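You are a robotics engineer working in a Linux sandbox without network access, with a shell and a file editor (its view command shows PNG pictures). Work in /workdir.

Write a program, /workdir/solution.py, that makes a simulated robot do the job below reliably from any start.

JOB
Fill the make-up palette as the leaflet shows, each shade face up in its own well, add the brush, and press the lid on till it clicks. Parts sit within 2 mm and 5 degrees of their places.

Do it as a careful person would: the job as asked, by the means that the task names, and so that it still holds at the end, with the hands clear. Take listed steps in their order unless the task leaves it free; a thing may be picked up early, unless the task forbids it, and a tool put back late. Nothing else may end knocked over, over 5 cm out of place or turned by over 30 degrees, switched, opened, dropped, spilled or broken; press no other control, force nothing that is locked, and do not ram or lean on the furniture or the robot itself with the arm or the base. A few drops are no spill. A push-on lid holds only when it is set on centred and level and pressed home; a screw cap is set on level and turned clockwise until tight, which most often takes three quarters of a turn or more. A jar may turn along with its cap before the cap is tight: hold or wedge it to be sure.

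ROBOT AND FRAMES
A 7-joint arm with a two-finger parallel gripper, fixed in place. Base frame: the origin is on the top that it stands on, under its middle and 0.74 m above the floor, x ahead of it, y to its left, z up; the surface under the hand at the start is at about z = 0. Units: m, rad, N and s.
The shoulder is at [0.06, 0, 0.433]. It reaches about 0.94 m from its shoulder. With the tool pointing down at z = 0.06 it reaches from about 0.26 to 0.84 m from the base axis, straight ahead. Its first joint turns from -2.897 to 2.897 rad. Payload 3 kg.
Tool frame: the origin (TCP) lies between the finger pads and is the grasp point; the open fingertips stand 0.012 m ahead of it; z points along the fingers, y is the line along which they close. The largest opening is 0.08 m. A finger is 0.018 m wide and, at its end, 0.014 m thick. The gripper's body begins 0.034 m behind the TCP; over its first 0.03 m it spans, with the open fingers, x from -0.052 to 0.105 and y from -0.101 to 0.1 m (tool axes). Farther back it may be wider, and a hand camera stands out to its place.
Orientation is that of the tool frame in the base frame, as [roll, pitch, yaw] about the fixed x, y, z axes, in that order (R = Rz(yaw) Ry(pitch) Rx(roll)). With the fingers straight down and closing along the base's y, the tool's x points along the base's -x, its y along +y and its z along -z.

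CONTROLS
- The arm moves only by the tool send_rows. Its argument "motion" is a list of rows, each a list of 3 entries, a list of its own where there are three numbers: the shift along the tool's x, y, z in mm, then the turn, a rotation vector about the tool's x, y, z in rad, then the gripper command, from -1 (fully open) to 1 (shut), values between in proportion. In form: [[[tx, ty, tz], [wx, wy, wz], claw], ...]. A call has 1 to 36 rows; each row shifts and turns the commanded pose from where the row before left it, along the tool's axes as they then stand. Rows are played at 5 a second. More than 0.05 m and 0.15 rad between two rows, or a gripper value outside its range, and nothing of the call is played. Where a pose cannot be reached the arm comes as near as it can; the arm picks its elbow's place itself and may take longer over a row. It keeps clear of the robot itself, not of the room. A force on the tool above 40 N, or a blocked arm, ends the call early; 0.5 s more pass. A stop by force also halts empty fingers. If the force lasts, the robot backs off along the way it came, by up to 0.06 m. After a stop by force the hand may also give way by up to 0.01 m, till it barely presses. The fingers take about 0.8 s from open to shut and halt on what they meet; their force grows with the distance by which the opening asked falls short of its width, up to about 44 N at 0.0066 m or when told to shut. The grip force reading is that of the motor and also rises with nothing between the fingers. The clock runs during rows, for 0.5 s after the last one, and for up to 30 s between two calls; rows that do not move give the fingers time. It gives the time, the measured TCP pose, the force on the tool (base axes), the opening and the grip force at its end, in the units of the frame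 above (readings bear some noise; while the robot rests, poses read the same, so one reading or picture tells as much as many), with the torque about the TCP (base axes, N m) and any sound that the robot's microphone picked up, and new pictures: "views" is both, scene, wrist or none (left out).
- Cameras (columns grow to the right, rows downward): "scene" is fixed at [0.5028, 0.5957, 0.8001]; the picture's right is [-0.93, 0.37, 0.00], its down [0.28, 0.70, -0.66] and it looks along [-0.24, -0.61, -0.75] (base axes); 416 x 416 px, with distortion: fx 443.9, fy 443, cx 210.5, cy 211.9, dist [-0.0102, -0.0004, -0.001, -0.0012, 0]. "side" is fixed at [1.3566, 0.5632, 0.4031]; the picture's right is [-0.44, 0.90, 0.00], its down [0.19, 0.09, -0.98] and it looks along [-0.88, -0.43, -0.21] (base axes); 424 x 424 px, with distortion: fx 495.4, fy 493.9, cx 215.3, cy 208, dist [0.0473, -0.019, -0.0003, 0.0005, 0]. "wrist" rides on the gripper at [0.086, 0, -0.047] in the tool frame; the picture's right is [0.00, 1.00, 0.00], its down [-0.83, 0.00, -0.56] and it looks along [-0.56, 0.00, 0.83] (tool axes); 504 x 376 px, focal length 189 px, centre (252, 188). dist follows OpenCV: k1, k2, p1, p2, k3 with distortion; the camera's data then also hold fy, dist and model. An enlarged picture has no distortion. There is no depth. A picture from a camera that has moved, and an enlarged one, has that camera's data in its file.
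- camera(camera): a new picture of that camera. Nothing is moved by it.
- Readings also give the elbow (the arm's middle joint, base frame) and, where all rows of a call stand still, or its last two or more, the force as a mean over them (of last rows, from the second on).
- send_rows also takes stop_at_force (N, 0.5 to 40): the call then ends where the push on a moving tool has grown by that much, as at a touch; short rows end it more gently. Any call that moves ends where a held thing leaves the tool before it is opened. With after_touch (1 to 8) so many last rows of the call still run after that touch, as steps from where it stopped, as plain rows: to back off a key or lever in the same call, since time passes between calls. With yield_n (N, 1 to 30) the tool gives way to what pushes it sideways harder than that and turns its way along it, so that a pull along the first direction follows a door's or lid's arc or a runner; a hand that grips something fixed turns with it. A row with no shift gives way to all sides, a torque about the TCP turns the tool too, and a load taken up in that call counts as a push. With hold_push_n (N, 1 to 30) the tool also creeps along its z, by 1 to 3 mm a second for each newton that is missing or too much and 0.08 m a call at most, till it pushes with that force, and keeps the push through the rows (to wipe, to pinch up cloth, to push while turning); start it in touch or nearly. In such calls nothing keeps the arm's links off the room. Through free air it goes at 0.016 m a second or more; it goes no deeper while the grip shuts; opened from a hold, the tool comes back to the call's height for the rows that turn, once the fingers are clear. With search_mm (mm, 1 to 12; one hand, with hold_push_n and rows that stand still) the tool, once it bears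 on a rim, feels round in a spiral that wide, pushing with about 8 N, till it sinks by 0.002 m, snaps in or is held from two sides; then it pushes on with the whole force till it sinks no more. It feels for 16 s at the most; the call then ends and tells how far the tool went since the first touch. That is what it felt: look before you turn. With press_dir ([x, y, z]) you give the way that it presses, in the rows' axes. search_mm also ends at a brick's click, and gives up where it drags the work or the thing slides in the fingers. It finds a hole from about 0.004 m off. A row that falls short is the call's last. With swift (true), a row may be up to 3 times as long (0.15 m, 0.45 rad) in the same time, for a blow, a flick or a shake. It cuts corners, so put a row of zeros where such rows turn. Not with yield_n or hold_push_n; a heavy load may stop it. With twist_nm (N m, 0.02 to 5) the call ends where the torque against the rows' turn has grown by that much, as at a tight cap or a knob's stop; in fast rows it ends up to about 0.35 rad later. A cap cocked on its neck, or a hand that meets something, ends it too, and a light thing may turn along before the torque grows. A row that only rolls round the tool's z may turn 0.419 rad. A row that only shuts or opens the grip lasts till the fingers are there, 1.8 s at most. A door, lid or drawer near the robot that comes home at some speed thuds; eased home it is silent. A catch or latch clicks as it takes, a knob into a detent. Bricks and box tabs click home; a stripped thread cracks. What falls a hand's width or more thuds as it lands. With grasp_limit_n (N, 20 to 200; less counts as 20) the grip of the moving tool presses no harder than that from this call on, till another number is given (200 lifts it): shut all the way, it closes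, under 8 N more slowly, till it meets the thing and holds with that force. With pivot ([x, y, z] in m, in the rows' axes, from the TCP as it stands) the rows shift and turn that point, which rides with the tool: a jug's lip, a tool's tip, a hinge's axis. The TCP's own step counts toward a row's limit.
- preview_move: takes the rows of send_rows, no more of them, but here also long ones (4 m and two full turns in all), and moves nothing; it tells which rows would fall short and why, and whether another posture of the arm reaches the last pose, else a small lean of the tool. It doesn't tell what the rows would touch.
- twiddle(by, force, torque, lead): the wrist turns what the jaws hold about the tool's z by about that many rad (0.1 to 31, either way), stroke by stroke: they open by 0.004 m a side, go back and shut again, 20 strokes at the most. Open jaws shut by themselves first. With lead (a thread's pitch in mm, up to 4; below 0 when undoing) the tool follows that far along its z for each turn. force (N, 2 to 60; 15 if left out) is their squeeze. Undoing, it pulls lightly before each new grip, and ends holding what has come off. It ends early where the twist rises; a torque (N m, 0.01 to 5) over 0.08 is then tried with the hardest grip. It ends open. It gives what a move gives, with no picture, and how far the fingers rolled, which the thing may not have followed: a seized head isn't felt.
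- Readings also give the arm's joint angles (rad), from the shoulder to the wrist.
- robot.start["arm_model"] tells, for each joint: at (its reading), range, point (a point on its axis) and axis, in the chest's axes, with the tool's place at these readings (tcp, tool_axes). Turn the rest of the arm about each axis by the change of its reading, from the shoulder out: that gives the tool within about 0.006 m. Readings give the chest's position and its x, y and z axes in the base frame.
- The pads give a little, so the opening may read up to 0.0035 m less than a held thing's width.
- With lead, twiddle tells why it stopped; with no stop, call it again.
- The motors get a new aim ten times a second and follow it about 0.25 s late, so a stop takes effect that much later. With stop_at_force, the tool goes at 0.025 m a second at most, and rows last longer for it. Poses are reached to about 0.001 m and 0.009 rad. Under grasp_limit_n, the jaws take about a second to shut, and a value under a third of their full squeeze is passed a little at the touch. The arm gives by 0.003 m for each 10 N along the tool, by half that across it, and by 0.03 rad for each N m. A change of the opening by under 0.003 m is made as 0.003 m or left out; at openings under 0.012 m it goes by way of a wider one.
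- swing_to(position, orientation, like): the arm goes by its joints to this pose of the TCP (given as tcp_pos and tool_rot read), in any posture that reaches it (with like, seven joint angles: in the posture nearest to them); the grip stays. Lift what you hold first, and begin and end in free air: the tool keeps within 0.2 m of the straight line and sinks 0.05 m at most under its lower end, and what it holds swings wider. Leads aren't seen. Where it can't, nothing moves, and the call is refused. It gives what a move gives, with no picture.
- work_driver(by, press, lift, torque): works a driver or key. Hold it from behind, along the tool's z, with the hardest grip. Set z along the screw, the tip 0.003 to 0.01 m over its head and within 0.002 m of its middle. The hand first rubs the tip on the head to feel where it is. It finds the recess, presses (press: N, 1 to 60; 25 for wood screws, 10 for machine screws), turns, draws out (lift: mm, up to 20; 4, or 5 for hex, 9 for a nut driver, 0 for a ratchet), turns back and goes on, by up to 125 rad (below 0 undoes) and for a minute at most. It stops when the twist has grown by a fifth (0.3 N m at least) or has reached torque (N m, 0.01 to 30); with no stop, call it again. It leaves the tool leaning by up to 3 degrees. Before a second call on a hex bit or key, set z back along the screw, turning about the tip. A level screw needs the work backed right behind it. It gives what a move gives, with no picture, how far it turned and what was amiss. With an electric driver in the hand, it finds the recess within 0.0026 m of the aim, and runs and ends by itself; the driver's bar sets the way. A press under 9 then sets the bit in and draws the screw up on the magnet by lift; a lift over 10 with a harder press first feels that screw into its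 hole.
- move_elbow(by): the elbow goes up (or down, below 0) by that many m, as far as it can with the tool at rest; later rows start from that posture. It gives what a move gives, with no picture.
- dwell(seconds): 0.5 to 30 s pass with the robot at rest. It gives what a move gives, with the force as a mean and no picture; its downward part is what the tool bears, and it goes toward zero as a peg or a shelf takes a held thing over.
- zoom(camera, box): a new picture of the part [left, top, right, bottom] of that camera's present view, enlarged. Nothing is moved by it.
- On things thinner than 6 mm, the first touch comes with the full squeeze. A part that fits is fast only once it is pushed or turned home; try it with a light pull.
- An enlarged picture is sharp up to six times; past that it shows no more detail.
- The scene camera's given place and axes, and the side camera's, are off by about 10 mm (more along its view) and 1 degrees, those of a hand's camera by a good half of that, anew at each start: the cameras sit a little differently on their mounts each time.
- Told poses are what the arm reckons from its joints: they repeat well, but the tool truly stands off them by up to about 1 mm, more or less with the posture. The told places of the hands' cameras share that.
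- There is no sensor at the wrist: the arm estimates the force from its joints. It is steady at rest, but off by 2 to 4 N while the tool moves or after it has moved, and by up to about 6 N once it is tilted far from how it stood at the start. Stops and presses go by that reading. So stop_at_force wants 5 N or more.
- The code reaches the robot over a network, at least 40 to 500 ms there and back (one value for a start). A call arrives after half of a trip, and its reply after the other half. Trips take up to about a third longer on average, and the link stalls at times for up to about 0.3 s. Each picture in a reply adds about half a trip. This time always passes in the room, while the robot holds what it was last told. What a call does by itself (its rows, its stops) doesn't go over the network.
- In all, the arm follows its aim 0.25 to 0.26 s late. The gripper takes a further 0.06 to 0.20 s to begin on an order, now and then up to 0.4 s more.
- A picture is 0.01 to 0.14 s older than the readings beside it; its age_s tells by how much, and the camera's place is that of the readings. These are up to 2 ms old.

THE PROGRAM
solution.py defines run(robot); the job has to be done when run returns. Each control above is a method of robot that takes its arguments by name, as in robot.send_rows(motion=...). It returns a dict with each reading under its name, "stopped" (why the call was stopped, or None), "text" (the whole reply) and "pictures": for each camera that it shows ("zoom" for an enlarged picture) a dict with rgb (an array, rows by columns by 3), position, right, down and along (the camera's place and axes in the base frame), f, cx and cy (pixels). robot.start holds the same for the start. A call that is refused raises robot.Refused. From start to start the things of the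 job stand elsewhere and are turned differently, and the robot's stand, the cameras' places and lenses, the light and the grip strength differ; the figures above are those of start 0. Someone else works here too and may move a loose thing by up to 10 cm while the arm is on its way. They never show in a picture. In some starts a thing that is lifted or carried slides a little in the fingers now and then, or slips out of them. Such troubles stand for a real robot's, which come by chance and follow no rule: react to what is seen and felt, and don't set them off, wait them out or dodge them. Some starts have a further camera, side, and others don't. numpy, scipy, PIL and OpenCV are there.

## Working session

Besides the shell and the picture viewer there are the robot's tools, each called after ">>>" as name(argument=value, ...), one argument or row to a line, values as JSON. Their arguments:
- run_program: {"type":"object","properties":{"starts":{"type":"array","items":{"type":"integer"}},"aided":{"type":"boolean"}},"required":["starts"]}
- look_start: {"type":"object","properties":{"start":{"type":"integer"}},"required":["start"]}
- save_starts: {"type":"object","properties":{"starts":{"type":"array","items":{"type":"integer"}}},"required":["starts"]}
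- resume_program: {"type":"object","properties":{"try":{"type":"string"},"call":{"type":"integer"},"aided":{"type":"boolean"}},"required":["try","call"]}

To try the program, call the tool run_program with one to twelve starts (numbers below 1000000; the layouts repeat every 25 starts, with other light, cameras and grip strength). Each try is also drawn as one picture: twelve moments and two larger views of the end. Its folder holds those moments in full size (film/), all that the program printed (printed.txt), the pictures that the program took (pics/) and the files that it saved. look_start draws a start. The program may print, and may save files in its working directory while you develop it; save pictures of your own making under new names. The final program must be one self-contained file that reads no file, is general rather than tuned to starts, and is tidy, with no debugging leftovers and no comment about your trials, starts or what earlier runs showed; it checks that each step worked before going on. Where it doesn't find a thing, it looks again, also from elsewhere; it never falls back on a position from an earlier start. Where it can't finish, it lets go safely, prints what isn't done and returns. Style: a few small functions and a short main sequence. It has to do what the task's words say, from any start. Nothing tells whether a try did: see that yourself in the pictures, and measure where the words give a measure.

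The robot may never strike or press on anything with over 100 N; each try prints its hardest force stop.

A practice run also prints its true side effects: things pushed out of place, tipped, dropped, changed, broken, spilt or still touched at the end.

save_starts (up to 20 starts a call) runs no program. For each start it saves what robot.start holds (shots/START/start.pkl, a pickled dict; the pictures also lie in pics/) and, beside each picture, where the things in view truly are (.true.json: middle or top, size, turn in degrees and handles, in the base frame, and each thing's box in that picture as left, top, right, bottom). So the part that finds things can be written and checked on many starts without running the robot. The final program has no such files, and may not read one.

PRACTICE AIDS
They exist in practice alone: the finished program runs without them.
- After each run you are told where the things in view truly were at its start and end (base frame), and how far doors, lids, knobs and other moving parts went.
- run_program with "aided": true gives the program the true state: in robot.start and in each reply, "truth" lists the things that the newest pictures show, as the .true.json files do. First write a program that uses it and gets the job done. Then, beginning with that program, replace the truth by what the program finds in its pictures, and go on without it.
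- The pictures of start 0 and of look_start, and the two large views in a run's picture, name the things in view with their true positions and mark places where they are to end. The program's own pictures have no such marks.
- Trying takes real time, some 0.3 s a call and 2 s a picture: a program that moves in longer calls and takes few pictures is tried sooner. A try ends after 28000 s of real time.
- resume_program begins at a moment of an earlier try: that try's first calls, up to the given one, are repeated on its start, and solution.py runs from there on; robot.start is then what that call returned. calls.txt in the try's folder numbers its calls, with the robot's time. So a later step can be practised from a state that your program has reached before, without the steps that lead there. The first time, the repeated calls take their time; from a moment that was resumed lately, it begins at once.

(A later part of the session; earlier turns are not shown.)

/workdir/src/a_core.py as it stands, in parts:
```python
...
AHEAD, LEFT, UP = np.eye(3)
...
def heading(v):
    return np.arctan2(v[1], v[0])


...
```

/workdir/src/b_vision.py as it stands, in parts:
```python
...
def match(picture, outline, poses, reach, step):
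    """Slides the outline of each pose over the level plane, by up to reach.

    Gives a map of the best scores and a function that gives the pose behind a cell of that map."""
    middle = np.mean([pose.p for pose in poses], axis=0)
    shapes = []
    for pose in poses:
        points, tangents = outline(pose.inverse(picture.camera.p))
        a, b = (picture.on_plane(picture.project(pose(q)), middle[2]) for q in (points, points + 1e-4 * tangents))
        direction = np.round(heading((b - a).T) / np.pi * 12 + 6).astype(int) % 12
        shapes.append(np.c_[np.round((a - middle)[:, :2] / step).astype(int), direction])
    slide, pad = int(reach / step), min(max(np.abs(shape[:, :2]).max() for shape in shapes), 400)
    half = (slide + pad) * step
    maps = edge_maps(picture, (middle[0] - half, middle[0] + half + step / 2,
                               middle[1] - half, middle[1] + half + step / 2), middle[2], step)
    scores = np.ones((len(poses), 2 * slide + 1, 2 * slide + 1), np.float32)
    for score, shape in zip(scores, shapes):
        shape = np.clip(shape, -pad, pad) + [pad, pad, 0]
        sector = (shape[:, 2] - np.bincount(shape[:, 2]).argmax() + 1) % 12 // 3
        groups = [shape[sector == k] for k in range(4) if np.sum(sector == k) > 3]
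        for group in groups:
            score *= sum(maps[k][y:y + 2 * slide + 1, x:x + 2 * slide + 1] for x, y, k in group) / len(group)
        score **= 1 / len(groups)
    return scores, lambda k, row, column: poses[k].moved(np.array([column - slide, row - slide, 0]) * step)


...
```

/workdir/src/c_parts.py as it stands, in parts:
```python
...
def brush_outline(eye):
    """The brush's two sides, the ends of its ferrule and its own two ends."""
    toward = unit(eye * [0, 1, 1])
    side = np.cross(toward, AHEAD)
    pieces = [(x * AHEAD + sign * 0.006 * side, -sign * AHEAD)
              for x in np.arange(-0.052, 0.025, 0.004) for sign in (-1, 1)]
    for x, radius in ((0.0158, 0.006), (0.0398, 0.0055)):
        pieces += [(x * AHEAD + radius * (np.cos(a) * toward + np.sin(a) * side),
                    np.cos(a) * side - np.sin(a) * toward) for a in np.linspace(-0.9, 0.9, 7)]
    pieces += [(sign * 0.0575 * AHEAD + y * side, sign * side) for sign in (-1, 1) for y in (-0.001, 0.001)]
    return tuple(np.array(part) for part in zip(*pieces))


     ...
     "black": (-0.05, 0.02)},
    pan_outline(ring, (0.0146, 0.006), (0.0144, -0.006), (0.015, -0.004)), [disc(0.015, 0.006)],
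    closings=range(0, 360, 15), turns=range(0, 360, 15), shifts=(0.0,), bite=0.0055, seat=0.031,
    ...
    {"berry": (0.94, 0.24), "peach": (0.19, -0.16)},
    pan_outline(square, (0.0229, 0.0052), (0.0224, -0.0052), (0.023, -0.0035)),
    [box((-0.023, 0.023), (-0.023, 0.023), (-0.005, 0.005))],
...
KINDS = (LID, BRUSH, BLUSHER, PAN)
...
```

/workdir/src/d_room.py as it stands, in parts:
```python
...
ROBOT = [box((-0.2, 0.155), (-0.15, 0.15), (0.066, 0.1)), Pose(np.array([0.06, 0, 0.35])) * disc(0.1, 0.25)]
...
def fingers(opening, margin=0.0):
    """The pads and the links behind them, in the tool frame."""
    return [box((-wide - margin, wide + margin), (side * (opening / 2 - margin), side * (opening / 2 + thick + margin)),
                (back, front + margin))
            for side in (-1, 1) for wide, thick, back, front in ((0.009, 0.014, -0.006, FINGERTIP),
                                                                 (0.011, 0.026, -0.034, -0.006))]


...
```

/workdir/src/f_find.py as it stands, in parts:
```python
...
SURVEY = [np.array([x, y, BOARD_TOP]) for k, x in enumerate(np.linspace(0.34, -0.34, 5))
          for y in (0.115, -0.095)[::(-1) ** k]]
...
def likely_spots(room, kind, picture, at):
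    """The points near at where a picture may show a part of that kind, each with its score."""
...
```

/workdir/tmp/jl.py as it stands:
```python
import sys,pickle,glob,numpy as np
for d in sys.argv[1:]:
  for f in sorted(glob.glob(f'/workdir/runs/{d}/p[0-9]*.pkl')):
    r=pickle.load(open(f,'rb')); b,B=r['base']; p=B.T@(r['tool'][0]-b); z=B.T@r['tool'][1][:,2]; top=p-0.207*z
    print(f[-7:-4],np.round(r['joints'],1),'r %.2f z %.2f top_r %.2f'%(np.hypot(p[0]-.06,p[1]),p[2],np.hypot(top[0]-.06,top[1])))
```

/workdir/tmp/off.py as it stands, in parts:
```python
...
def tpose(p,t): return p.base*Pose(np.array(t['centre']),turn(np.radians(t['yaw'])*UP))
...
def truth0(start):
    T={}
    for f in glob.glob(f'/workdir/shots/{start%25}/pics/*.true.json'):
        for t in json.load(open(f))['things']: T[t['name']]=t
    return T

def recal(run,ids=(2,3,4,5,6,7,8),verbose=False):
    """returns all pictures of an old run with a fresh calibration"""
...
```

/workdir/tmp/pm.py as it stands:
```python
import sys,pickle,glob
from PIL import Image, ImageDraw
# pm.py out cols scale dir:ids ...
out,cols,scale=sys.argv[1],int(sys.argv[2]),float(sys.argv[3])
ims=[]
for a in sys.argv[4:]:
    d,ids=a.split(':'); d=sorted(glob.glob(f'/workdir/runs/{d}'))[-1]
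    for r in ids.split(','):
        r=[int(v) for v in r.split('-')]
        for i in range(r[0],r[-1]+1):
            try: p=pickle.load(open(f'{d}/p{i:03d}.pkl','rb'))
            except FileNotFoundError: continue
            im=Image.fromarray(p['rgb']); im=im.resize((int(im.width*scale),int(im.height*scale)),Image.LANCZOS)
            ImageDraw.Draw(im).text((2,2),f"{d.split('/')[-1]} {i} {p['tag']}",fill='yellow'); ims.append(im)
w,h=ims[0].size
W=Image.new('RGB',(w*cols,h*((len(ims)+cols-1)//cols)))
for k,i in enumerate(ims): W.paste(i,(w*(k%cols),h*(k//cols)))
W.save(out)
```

View /workdir/tmp/m.png

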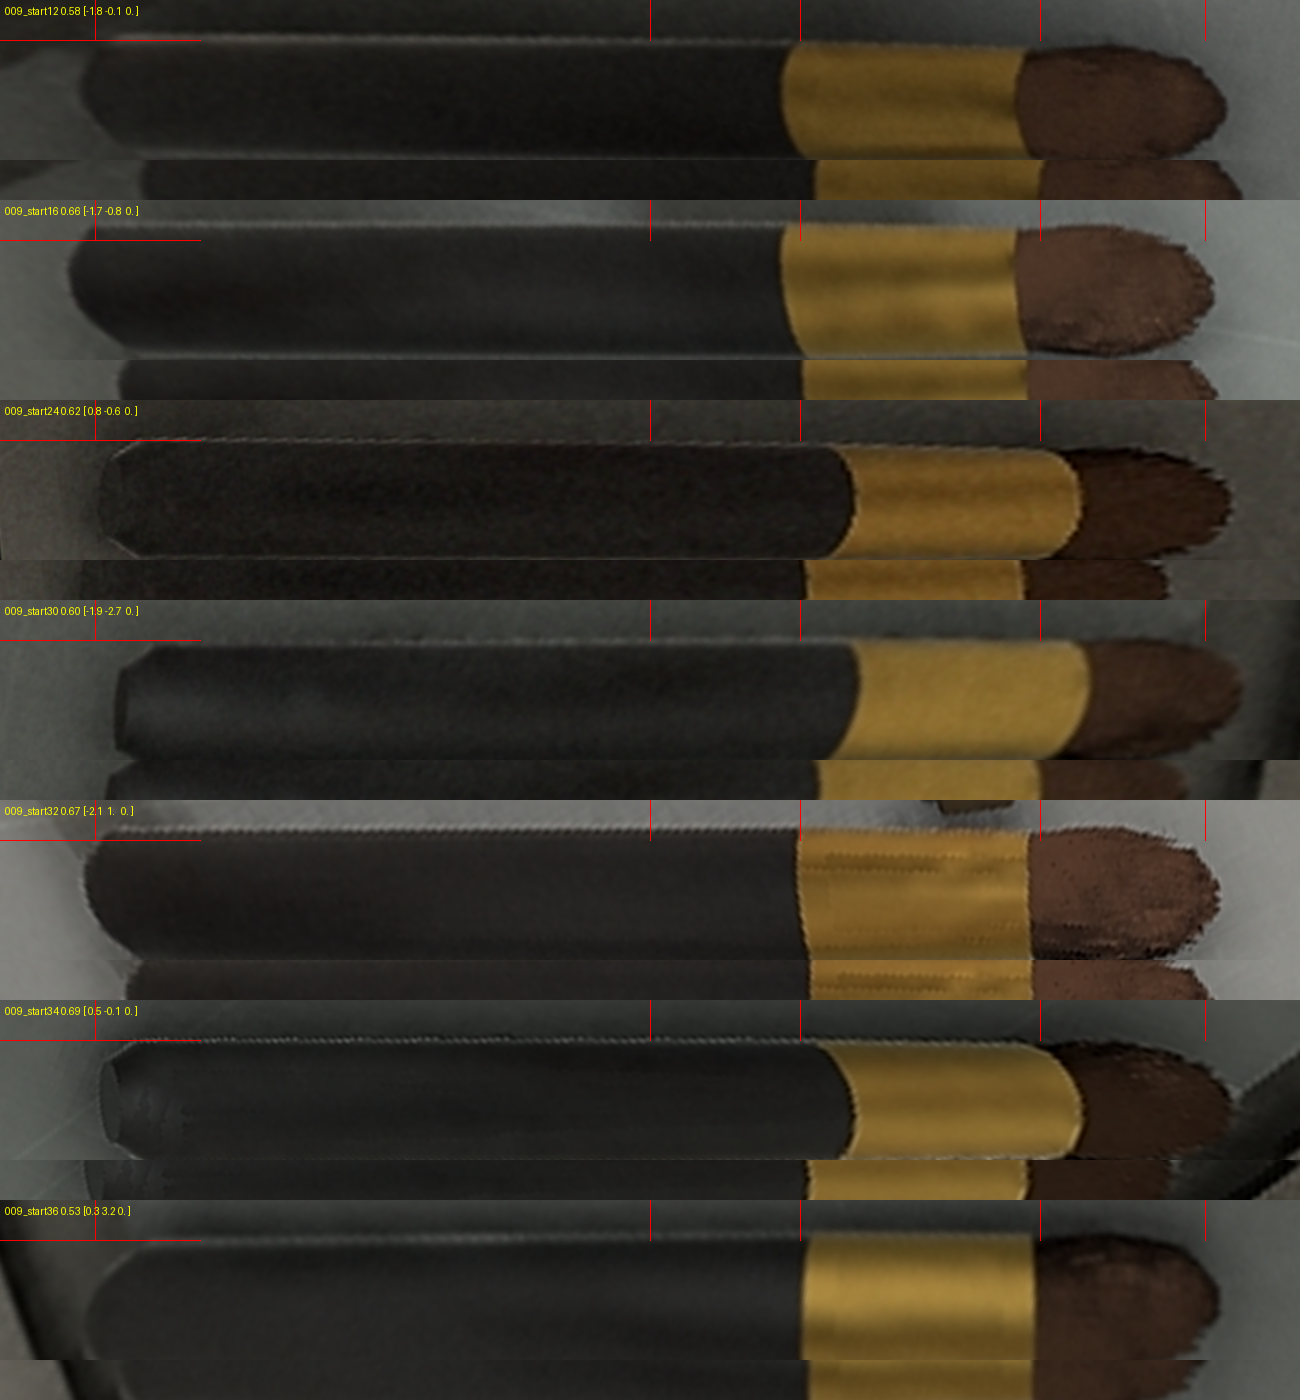

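```bash
cd /workdir; python3 - <<'E'
s=open('src/c_parts.py').read()
s=s.replace('((0.0158, 0.006), (0.0398, 0.0055))','((0.0148, 0.006), (0.0373, 0.0055))').replace('sign * 0.0575 * AHEAD','sign * 0.0562 * AHEAD')
s=s.replace('(0.0146, 0.006), (0.0144, -0.006), (0.015, -0.004)','(0.01425, 0.006), (0.0141, -0.006), (0.015, -0.004)')
s=s.replace('(0.0229, 0.0052), (0.0224, -0.0052), (0.023, -0.0035)','(0.02225, 0.005), (0.0221, -0.005), (0.023, -0.003)')
open('src/c_parts.py','w').write(s)
E
grep -n "chamfer\|FOUND\|pic" runs/010_start9/log.txt | sed -n 15,75p; grep -n "inspect\|2nd\|spot\|shade\|pic" runs/010_start5/log.txt | sed -n 15,70p
```

```text
38:  [pic 15] search t 60.4 cpu 3.9
41:  [pic 16] search t 69.1 cpu 6.4
45:  [pic 17] search t 75.8 cpu 6.6
48:FOUND lid [0.2881, 0.1147, 0.046] 0.0 166.7131
51:  [pic 18] search t 83.6 cpu 10.3
55:  [pic 19] search t 89.7 cpu 10.6
58:FOUND brush [-0.1361, 0.17, 0.024] 0.0001 143.9618
61:  [pic 20] search t 98.3 cpu 14.2
68:  [pic 21] search t 105.4 cpu 14.4
71:FOUND berry [0.2693, -0.0764, 0.023] 0.0 88.2165
77:  [pic 22] search t 111.2 cpu 14.8
83:  [pic 23] search t 113.7 cpu 15.1
86:FOUND peach [0.1892, -0.0761, 0.023] 0.0 91.6491
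89:  [pic 24] search t 121.3 cpu 17.1
94:  [pic 25] search t 127.9 cpu 17.3
98:     chamfer 0.2281000018119812 1.8543000221252441 0.9675 0.6668
99:FOUND None [-0.1584, -0.1637, 0.0051] 171.5192 -0.9852
102:  [pic 26] search t 132.9 cpu 17.7
107:  [pic 27] search t 138.7 cpu 18.0
111:     chamfer 0.0737999975681305 2.3266000747680664 0.9683 0.6372
112:FOUND None [-0.0876, -0.1575, 0.006] 180.0 66.1709
115:  [pic 28] search t 142.4 cpu 18.5
118:FOUND orange [-0.2284, -0.0099, 0.024] 0.0 -95.7669
121:  [pic 29] search t 144.9 cpu 18.7
125:  [pic 30] search t 149.7 cpu 19.0
128:FOUND blue [-0.2874, -0.0135, 0.024] 0.0 -170.9793
131:  [pic 31] search t 153.0 cpu 19.3
135:  [pic 32] search t 157.8 cpu 19.6
138:FOUND pink [-0.2349, 0.1557, 0.024] 0.0 -98.7438
141:  [pic 33] search t 160.7 cpu 20.0
144:FOUND gold [-0.1468, 0.084, 0.024] 0.0 122.1752
147:  [pic 34] search t 163.8 cpu 20.2
150:FOUND teal [-0.2194, -0.0709, 0.024] 0.0 120.7751
153:  [pic 35] search t 167.2 cpu 20.5
157:FOUND black [-0.3505, 0.0615, 0.024] 0.0 115.8101
160:  [pic 36] search t 170.7 cpu 20.8
163:FOUND brown [-0.3114, -0.1531, 0.006] 0.0 119.983
38:  [pic 14] search t 47.4 cpu 4.0
40:  [pic 15] search t 50.5 cpu 4.0
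41: spot 0.5712000131607056 [0.246, 0.125, 0.046]
43:  [pic 16] search t 59.1 cpu 6.5
44:  inspect lid [0.246, 0.125, 0.046] -> [0.2438, 0.1309, 0.0483] 0.6682 0.5729
45:   shade lid [0.11810000240802765, -0.6265000104904175, -0.08209999650716782]
47:  [pic 17] search t 64.2 cpu 6.7
48:     2nd [0.2431, 0.1286, 0.0444] 0.9171 0.5125
49:   shade lid [0.1662999987602234, -0.6992999911308289, -0.45559999346733093]
51: spot 0.751800000667572 [-0.1208, 0.1558, 0.024]
53:  [pic 18] search t 71.3 cpu 10.3
54:  inspect brush [-0.1208, 0.1558, 0.024] -> [-0.1219, 0.1533, 0.025] 5.6497 0.7082
55:   shade brush [0.14630000293254852, -0.6564000248908997, -0.21410000324249268]
57:  [pic 19] search t 77.7 cpu 10.6
58:     2nd [-0.1225, 0.1537, 0.0242] 3.8859 0.4853
59:   shade white [0.011599999852478504, -0.36059999465942383, 0.40639999508857727]
60: spot 0.6144000291824341 [0.3796, -0.0698, 0.024]
62:  [pic 20] search t 87.6 cpu 10.9
63:  inspect brush [0.3796, -0.0698, 0.024] -> [0.3574, -0.0509, 0.0238] 4.588 0.4191
64:   shade white [-0.04600000008940697, 0.026799999177455902, -0.28360000252723694]
67:  [pic 21] search t 94.6 cpu 11.2
68:     2nd [0.358, -0.0506, 0.0182] 3.9724 0.2534
69: spot 0.5480999946594238 [-0.3712, -0.023, 0.024]
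71:  [pic 22] search t 102.1 cpu 11.7
72:  inspect brush [-0.3712, -0.023, 0.024] -> [-0.376, -0.0585, 0.0076] 0.4899 0.4015
73:   shade white [-0.05869999900460243, -0.003700000001117587, -0.41780000925064087]
76:  [pic 23] search t 107.0 cpu 12.0
77:     2nd [-0.3701, -0.05, 0.0218] 7.1579 0.3165
78:   shade white [-0.05559999868273735, -0.005200000014156103, -0.5633000135421753]
80: spot 0.522599995136261 [-0.1236, 0.199, 0.024]
82:  [pic 24] search t 110.7 cpu 12.5
83:  inspect brush [-0.1236, 0.199, 0.024] -> [-0.127, 0.1775, 0.0227] 8.3423 0.6986
84:   shade white [0.23250000178813934, -0.2093999981880188, -1.1791000366210938]
86:  [pic 25] search t 115.8 cpu 12.8
87:     2nd [-0.1267, 0.1768, 0.0227] 9.7954 0.6073
88:   shade white [0.23489999771118164, -0.20839999616146088, -1.1783000230789185]
89: spot 0.8026999831199646 [0.272, -0.0758, 0.023]
91:  [pic 26] search t 124.5 cpu 16.3
92:  inspect berry [0.272, -0.0758, 0.023] -> [0.2692, -0.0755, 0.0228] 5.6097 0.6637
93:   shade berry [0.9257000088691711, 0.2433999925851822, -1.2522000074386597]
95:  [pic 27] search t 130.3 cpu 16.5
96:     2nd [0.2701, -0.0761, 0.0241] 0.3384 0.5778
97:   shade berry [0.9235000014305115, 0.24500000476837158, -1.2502000331878662]
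99: spot 0.7577999830245972 [0.3784, -0.0962, 0.023]
101:  [pic 28] search t 133.5 cpu 16.8
102:  inspect berry [0.3784, -0.0962, 0.023] -> [0.3608, -0.1214, 0.019] 33.8496 0.5679
103:   shade white [-0.11299999803304672, 0.029899999499320984, -0.5626000165939331]
```

```bash
cd /workdir; python3 tmp/pm.py tmp/m.png 3 1 010_start9:24-27 010_start5:18-19,28,6-8; tail -20 runs/010_start5/log.txt; python3 tmp/tab.py | sed -n 16,18p
```

```text
   visit [-0.1203, 0.1958, 0.1329] ok
  [pic 25] search t 115.8 cpu 12.8
     2nd [-0.1267, 0.1768, 0.0227] 9.7954 0.6073
   shade white [0.23489999771118164, -0.20839999616146088, -1.1783000230789185]
 spot 0.8026999831199646 [0.272, -0.0758, 0.023]
   visit [0.2639, -0.0554, 0.1091] ok
  [pic 26] search t 124.5 cpu 16.3
  inspect berry [0.272, -0.0758, 0.023] -> [0.2692, -0.0755, 0.0228] 5.6097 0.6637
   shade berry [0.9257000088691711, 0.2433999925851822, -1.2522000074386597]
   visit [0.2818, -0.0474, 0.1061] ok
  [pic 27] search t 130.3 cpu 16.5
     2nd [0.2701, -0.0761, 0.0241] 0.3384 0.5778
   shade berry [0.9235000014305115, 0.24500000476837158, -1.2502000331878662]
FOUND berry [0.2701, -0.0761, 0.023] 0.0 -1.7714
 spot 0.7577999830245972 [0.3784, -0.0962, 0.023]
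   visit [0.3806, -0.0655, 0.1063] ok
  [pic 28] search t 133.5 cpu 16.8
  inspect berry [0.3784, -0.0962, 0.023] -> [0.3608, -0.1214, 0.019] 33.8496 0.5679
   shade white [-0.11299999803304672, 0.029899999499320984, -0.5626000165939331]
   dark 0.05420000106096268
5 case [0.4, -0.266, 0.025] 180.0 robot in board [ 0.4  -0.31] 15
     lid(243,90,36,y0,t0,r0.43) MISSING palette leaflet brus(-122,115,24,y102,t0,r0.67) pan(270,-115,23,y-2,t0,r0.23) pan(374,-49,18,y-90,t38,r0.26)
     white(-35,-185,15) r0.45 t90; orange(-363,-39,24) r0.81 t0; pink(-385,44,6) r0.86 t0; teal(-386,-145,6) r0.80 t0;Traceback (most recent call last):
  File "/workdir/tmp/tab.py", line 15, in <module>
    b,R,c=frame(T)
          ~~~~~^^^
  File "/workdir/tmp/tab.py", line 8, in frame
    b=T['empty palette case']; a=np.radians(b['yaw'])
      ~^^^^^^^^^^^^^^^^^^^^^^
KeyError: 'empty palette case'
```

View /workdir/tmp/m.png

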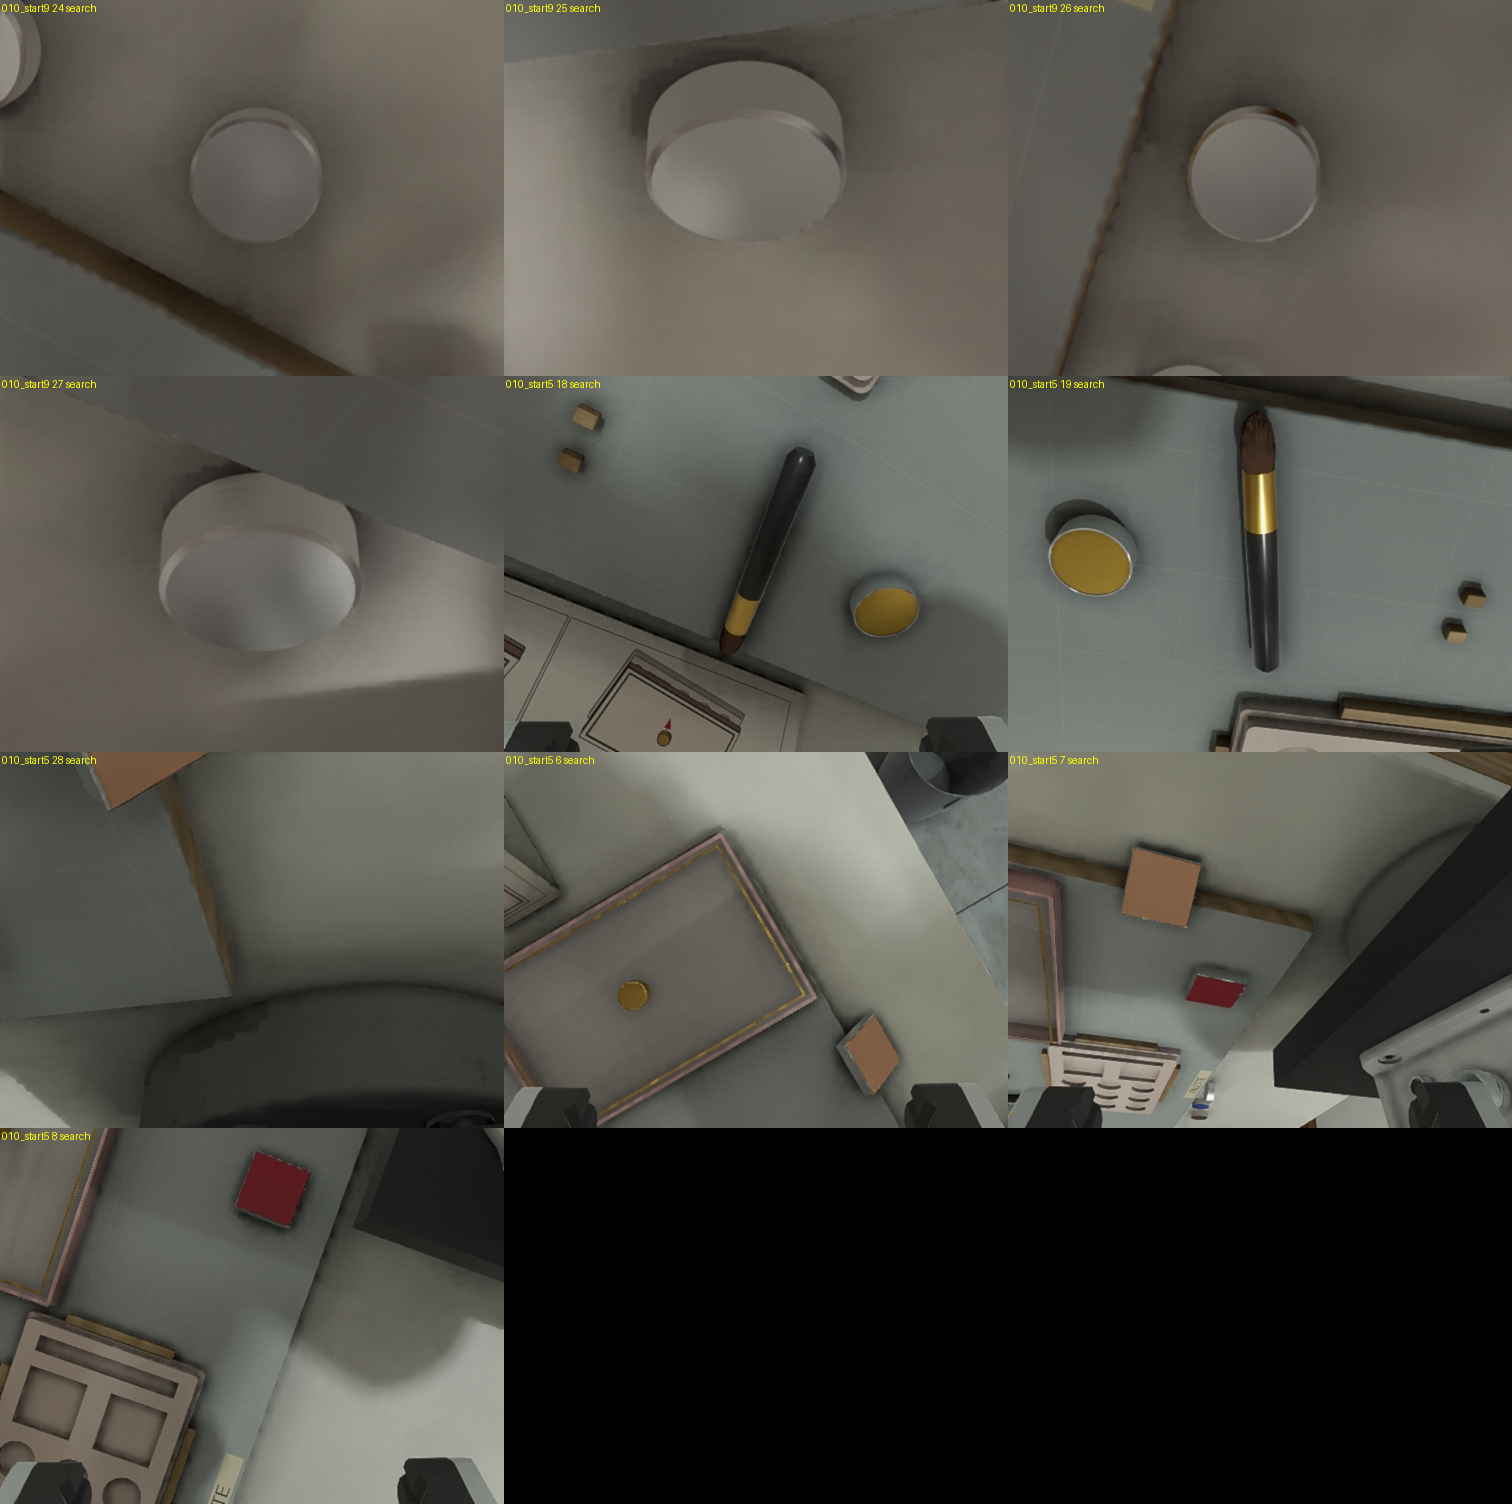

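```bash
cd /workdir; cat > tmp/spots.py <<'E'
exec(open('/workdir/tmp/off.py').read())
class R: parts=[]
for run,st in (('010_start5',5),('010_start9',9),('010_start16',16)):
    P=recal(run,(2,3,4,5,9,10,11,12,13)); T=truth0(st)
    for p in P: p.in_the_way=[p.tool*s for s in fingers(0.08,0.002)]+[p.base*s for s in ROBOT]
    tr={k:tpose(P[0],t).p for k,t in T.items() if 'pan' in k or 'brush' in k or 'lid' in k}
    for kind in KINDS:
        sp=[s for p,at in zip(P[5:15],SURVEY) for s in likely_spots(R,kind,p,at)]
        out=[];tried=[]
        for s,q in sorted(sp,key=lambda s:-s[0]):
            if min([np.linalg.norm(q-o) for o in tried],default=1)<0.02: continue
            tried.append(q); k=min(tr,key=lambda k:np.linalg.norm((tr[k]-q)[:2])); d=np.linalg.norm((tr[k]-q)[:2])
            out.append(f"{k.split()[0] if d<0.025 else 'X'}:{s:.2f}"+(f"({d*1e3:.0f})" if d<0.025 else ''))
        print(run,list(kind.shades)[0],' '.join(out[:len(kind.shades)+6]))
E
python3 tmp/spots.py
python3 - <<'E'
s=open('/workdir/src/b_vision.py').read()
s=s.replace('''direction = np.round(heading((b - a).T) / np.pi * 12 + 6).astype(int) % 12''','''direction = np.round(heading((b - a).T) / np.pi * 12 + 6).astype(int) % 24''')
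s=s.replace('''+ 1) % 12 // 3
        groups = [shape[sector == k] for k in range(4) if np.sum(sector == k) > 3]''','''+ 3) % 24 // 6
        groups = [shape[sector == k] for k in range(4) if np.sum(sector == k) > 3]''')
s=s.replace('maps[k][y:y','maps[k % 12][y:y')
open('/workdir/tmp/b_alt.py','w').write(s)
E
cp src/b_vision.py tmp/b_old.py; cp tmp/b_alt.py src/b_vision.py; python3 tmp/spots.py
```

```text
010_start5 lid clear:0.54(8) X:0.41 X:0.39 X:0.33 X:0.30 X:0.29
010_start5 brush small:0.80(1) X:0.62 X:0.61 X:0.56 X:0.53 X:0.53 X:0.51
010_start5 berry berry:0.82(2) X:0.75 X:0.69 peach:0.62(2) X:0.57 X:0.55 X:0.54 X:0.52
010_start5 white black:0.89(3) blue:0.88(4) orange:0.88(3) brown:0.86(1) gold:0.84(1) pink:0.83(3) purple:0.82(1) white:0.75(14) teal:0.75(3) clear:0.74(11) X:0.64 X:0.59 X:0.58 X:0.57 X:0.56
010_start9 lid clear:0.61(8) X:0.33 X:0.29 X:0.27 blue:0.26(12)
010_start9 brush small:0.76(3) X:0.61 X:0.54 X:0.52 X:0.51 X:0.51 X:0.51
010_start9 berry berry:0.84(2) peach:0.74(2) X:0.71 X:0.58 X:0.57 X:0.57 X:0.55 X:0.55
010_start9 white white:0.93(3) purple:0.92(1) orange:0.90(4) blue:0.88(2) gold:0.85(1) pink:0.84(1) teal:0.83(5) black:0.81(2) brown:0.71(8) peach:0.70(21) berry:0.68(21) clear:0.65(12) X:0.63 X:0.62 X:0.62
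010_start16 lid clear:0.73(7) X:0.33 X:0.32 gold:0.32(16) X:0.28
010_start16 brush small:0.79(1) X:0.55 X:0.54 X:0.52 X:0.52 X:0.50 X:0.50
010_start16 berry berry:0.80(5) berry:0.80(21) peach:0.78(4) X:0.75 X:0.68 X:0.63 X:0.57 X:0.56
010_start16 white black:0.91(5) brown:0.87(3) purple:0.87(3) teal:0.86(4) gold:0.85(1) orange:0.84(1) pink:0.84(3) blue:0.82(1) white:0.80(1) clear:0.73(14) X:0.69 X:0.60 X:0.59 X:0.56 X:0.56
010_start5 lid clear:0.54(6) X:0.41 X:0.39 X:0.33 X:0.30 X:0.29
010_start5 brush small:0.78(1) X:0.68 X:0.67 X:0.65 X:0.62 X:0.60 X:0.54
010_start5 berry berry:0.82(2) X:0.76 X:0.67 peach:0.61(7) X:0.47 pink:0.46(2) X:0.44 teal:0.42(2)
010_start5 white X:0.78 black:0.76(5) blue:0.76(4) X:0.74 X:0.72 brown:0.70(2) gold:0.69(1) X:0.68 X:0.68 orange:0.66(3) purple:0.65(5) pink:0.64(3) teal:0.63(3) clear:0.59(10) X:0.57
010_start9 lid clear:0.61(8) X:0.33 X:0.29 X:0.27 blue:0.26(12)
010_start9 brush small:0.78(3) X:0.64 X:0.64 X:0.61 X:0.58 X:0.58 X:0.56
010_start9 berry berry:0.85(2) peach:0.76(2) X:0.69 X:0.49 purple:0.49(7) white:0.47(13) X:0.44 brown:0.43(2)
010_start9 white white:0.79(3) purple:0.79(1) orange:0.77(7) blue:0.76(6) gold:0.73(4) black:0.72(1) brown:0.72(6) pink:0.72(1) peach:0.71(20) teal:0.70(2) berry:0.69(20) peach:0.65(16) X:0.63 berry:0.63(16) clear:0.62(6)
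010_start16 lid clear:0.73(7) X:0.33 X:0.32 gold:0.32(16) X:0.28
010_start16 brush small:0.78(1) X:0.62 X:0.61 X:0.61 X:0.59 X:0.57 X:0.56
010_start16 berry berry:0.81(5) peach:0.79(4) X:0.78 berry:0.78(21) X:0.66 X:0.65 X:0.53 blue:0.45(21)
010_start16 white X:0.72 brown:0.70(3) X:0.70 teal:0.68(5) X:0.67 black:0.67(5) orange:0.65(8) gold:0.64(1) pink:0.64(3) purple:0.63(6) X:0.62 blue:0.61(2) clear:0.58(14) X:0.53 white:0.51(3)
```

```bash
cd /workdir; cp tmp/b_old.py src/b_vision.py; python3 tmp/jl.py 010_start9; sed -n 1,12p runs/010_start9/calls.txt | cut -c1-250; ls runs/010_start9 | grep -v pkl
```

```text
001 [-0.6 -0.3  0.5  2.5  0.1  1.3 -0.1] r 0.36 z 0.36 top_r 0.44
002 [-1.1 -0.4  0.8  3.   0.9  0.8  0.3] r 0.24 z 0.21 top_r 0.28
003 [-1.  -0.4  0.9  3.   0.4  0.7 -0.3] r 0.24 z 0.21 top_r 0.30
004 [-1.2 -1.3  1.6  3.   1.3  1.2 -1.7] r 0.25 z 0.21 top_r 0.28
005 [-1.  -1.3  1.8  2.9  1.1  1.1 -1.7] r 0.25 z 0.21 top_r 0.30
006 [-2.4 -1.3  1.7  2.9  1.7  0.8 -3.3] r 0.38 z 0.26 top_r 0.30
007 [-2.5 -1.5  1.6  2.9  1.1  1.3 -1.9] r 0.26 z 0.26 top_r 0.30
008 [-2.7 -0.3  1.   3.   0.7  0.8 -3.2] r 0.25 z 0.21 top_r 0.31
009 [-1.9 -0.9  1.5  2.9  0.7  0.7 -1.9] r 0.33 z 0.26 top_r 0.34
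010 [-1.6 -1.   1.6  2.6  0.7  1.  -1.5] r 0.36 z 0.26 top_r 0.42
011 [-0.7 -1.3  1.4  3.   0.9  1.5 -1.2] r 0.19 z 0.26 top_r 0.28
012 [-1.1 -1.2  1.6  2.5  0.8  1.6 -1.1] r 0.34 z 0.26 top_r 0.44
013 [-1.7 -1.2  1.7  2.2  0.8  1.4 -1.3] r 0.46 z 0.26 top_r 0.54
014 [-1.9 -1.3  1.8  1.6  0.8  1.6 -1.1] r 0.59 z 0.26 top_r 0.68
015 [-1.4 -1.2  1.7  1.9  0.8  1.7 -0.9] r 0.50 z 0.26 top_r 0.61
016 [-2.6 -1.   1.7  2.7  1.2  0.7 -2.8] r 0.39 z 0.23 top_r 0.36
017 [-2.5 -1.1  1.6  2.8  1.4  1.1 -0. ] r 0.35 z 0.22 top_r 0.35
018 [-2.3 -1.   2.   2.2  1.4  1.3  0.1] r 0.47 z 0.14 top_r 0.51
019 [-2.1 -1.   2.   2.4  1.4  0.8 -2.3] r 0.45 z 0.14 top_r 0.45
020 [-2.7 -1.1  2.   2.9  1.6  1.  -1.6] r 0.23 z 0.12 top_r 0.27
021 [-2.7 -1.1  2.   3.   2.   1.1  0.1] r 0.22 z 0.12 top_r 0.22
022 [-2.8 -1.5  2.   2.7  1.5  1.7 -0.7] r 0.21 z 0.11 top_r 0.32
023 [-2.8 -1.5  2.   2.7  1.5  1.7 -0.8] r 0.22 z 0.11 top_r 0.32
024 [-1.1 -1.2  2.   2.7  1.7  1.4 -0.3] r 0.29 z 0.09 top_r 0.34
025 [-1.  -1.3  2.   2.9  2.   1.5 -2.9] r 0.27 z 0.09 top_r 0.28
026 [-0.7 -1.2  2.1  2.9  1.6  1.1 -1.4] r 0.23 z 0.10 top_r 0.28
027 [-1.1 -1.1  2.1  2.9  1.7  1.2 -3.6] r 0.22 z 0.09 top_r 0.27
028 [-1.3 -1.3  2.   2.6  1.8  1.1 -3.3] r 0.38 z 0.10 top_r 0.38
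029 [-1.4 -1.3  2.   2.4  1.7  1.1 -3.2] r 0.45 z 0.10 top_r 0.45
030 [-1.5 -1.1  2.   2.5  1.9  1.1 -2.1] r 0.43 z 0.11 top_r 0.40
031 [-1.9 -1.3  2.   2.2  1.6  1.1 -2. ] r 0.51 z 0.10 top_r 0.51
032 [-1.8 -1.3  2.   2.3  1.9  0.8 -0.8] r 0.49 z 0.11 top_r 0.43
033 [-1.8 -1.2  2.   2.5  1.7  1.  -0.8] r 0.40 z 0.10 top_r 0.40
034 [-1.3 -1.   2.1  2.6  1.7  0.9 -0.4] r 0.36 z 0.10 top_r 0.36
035 [-1.8 -1.2  2.   2.1  1.5  1.  -0.3] r 0.55 z 0.10 top_r 0.55
036 [-1.2 -1.1  2.1  2.4  1.6  0.9 -0.1] r 0.43 z 0.10 top_r 0.43
1 1.1 s send_rows
2 3.7 s send_rows
3 4.0 s camera
4 5.9 s preview_move
5 10.0 s send_rows
6 10.3 s zoom
7 10.8 s preview_move
8 14.0 s send_rows
9 14.2 s zoom
10 14.7 s preview_move
11 19.5 s send_rows
12 19.8 s zoom
calls.txt
film
film.png
log.txt
pics
printed.txt
solution.py
```

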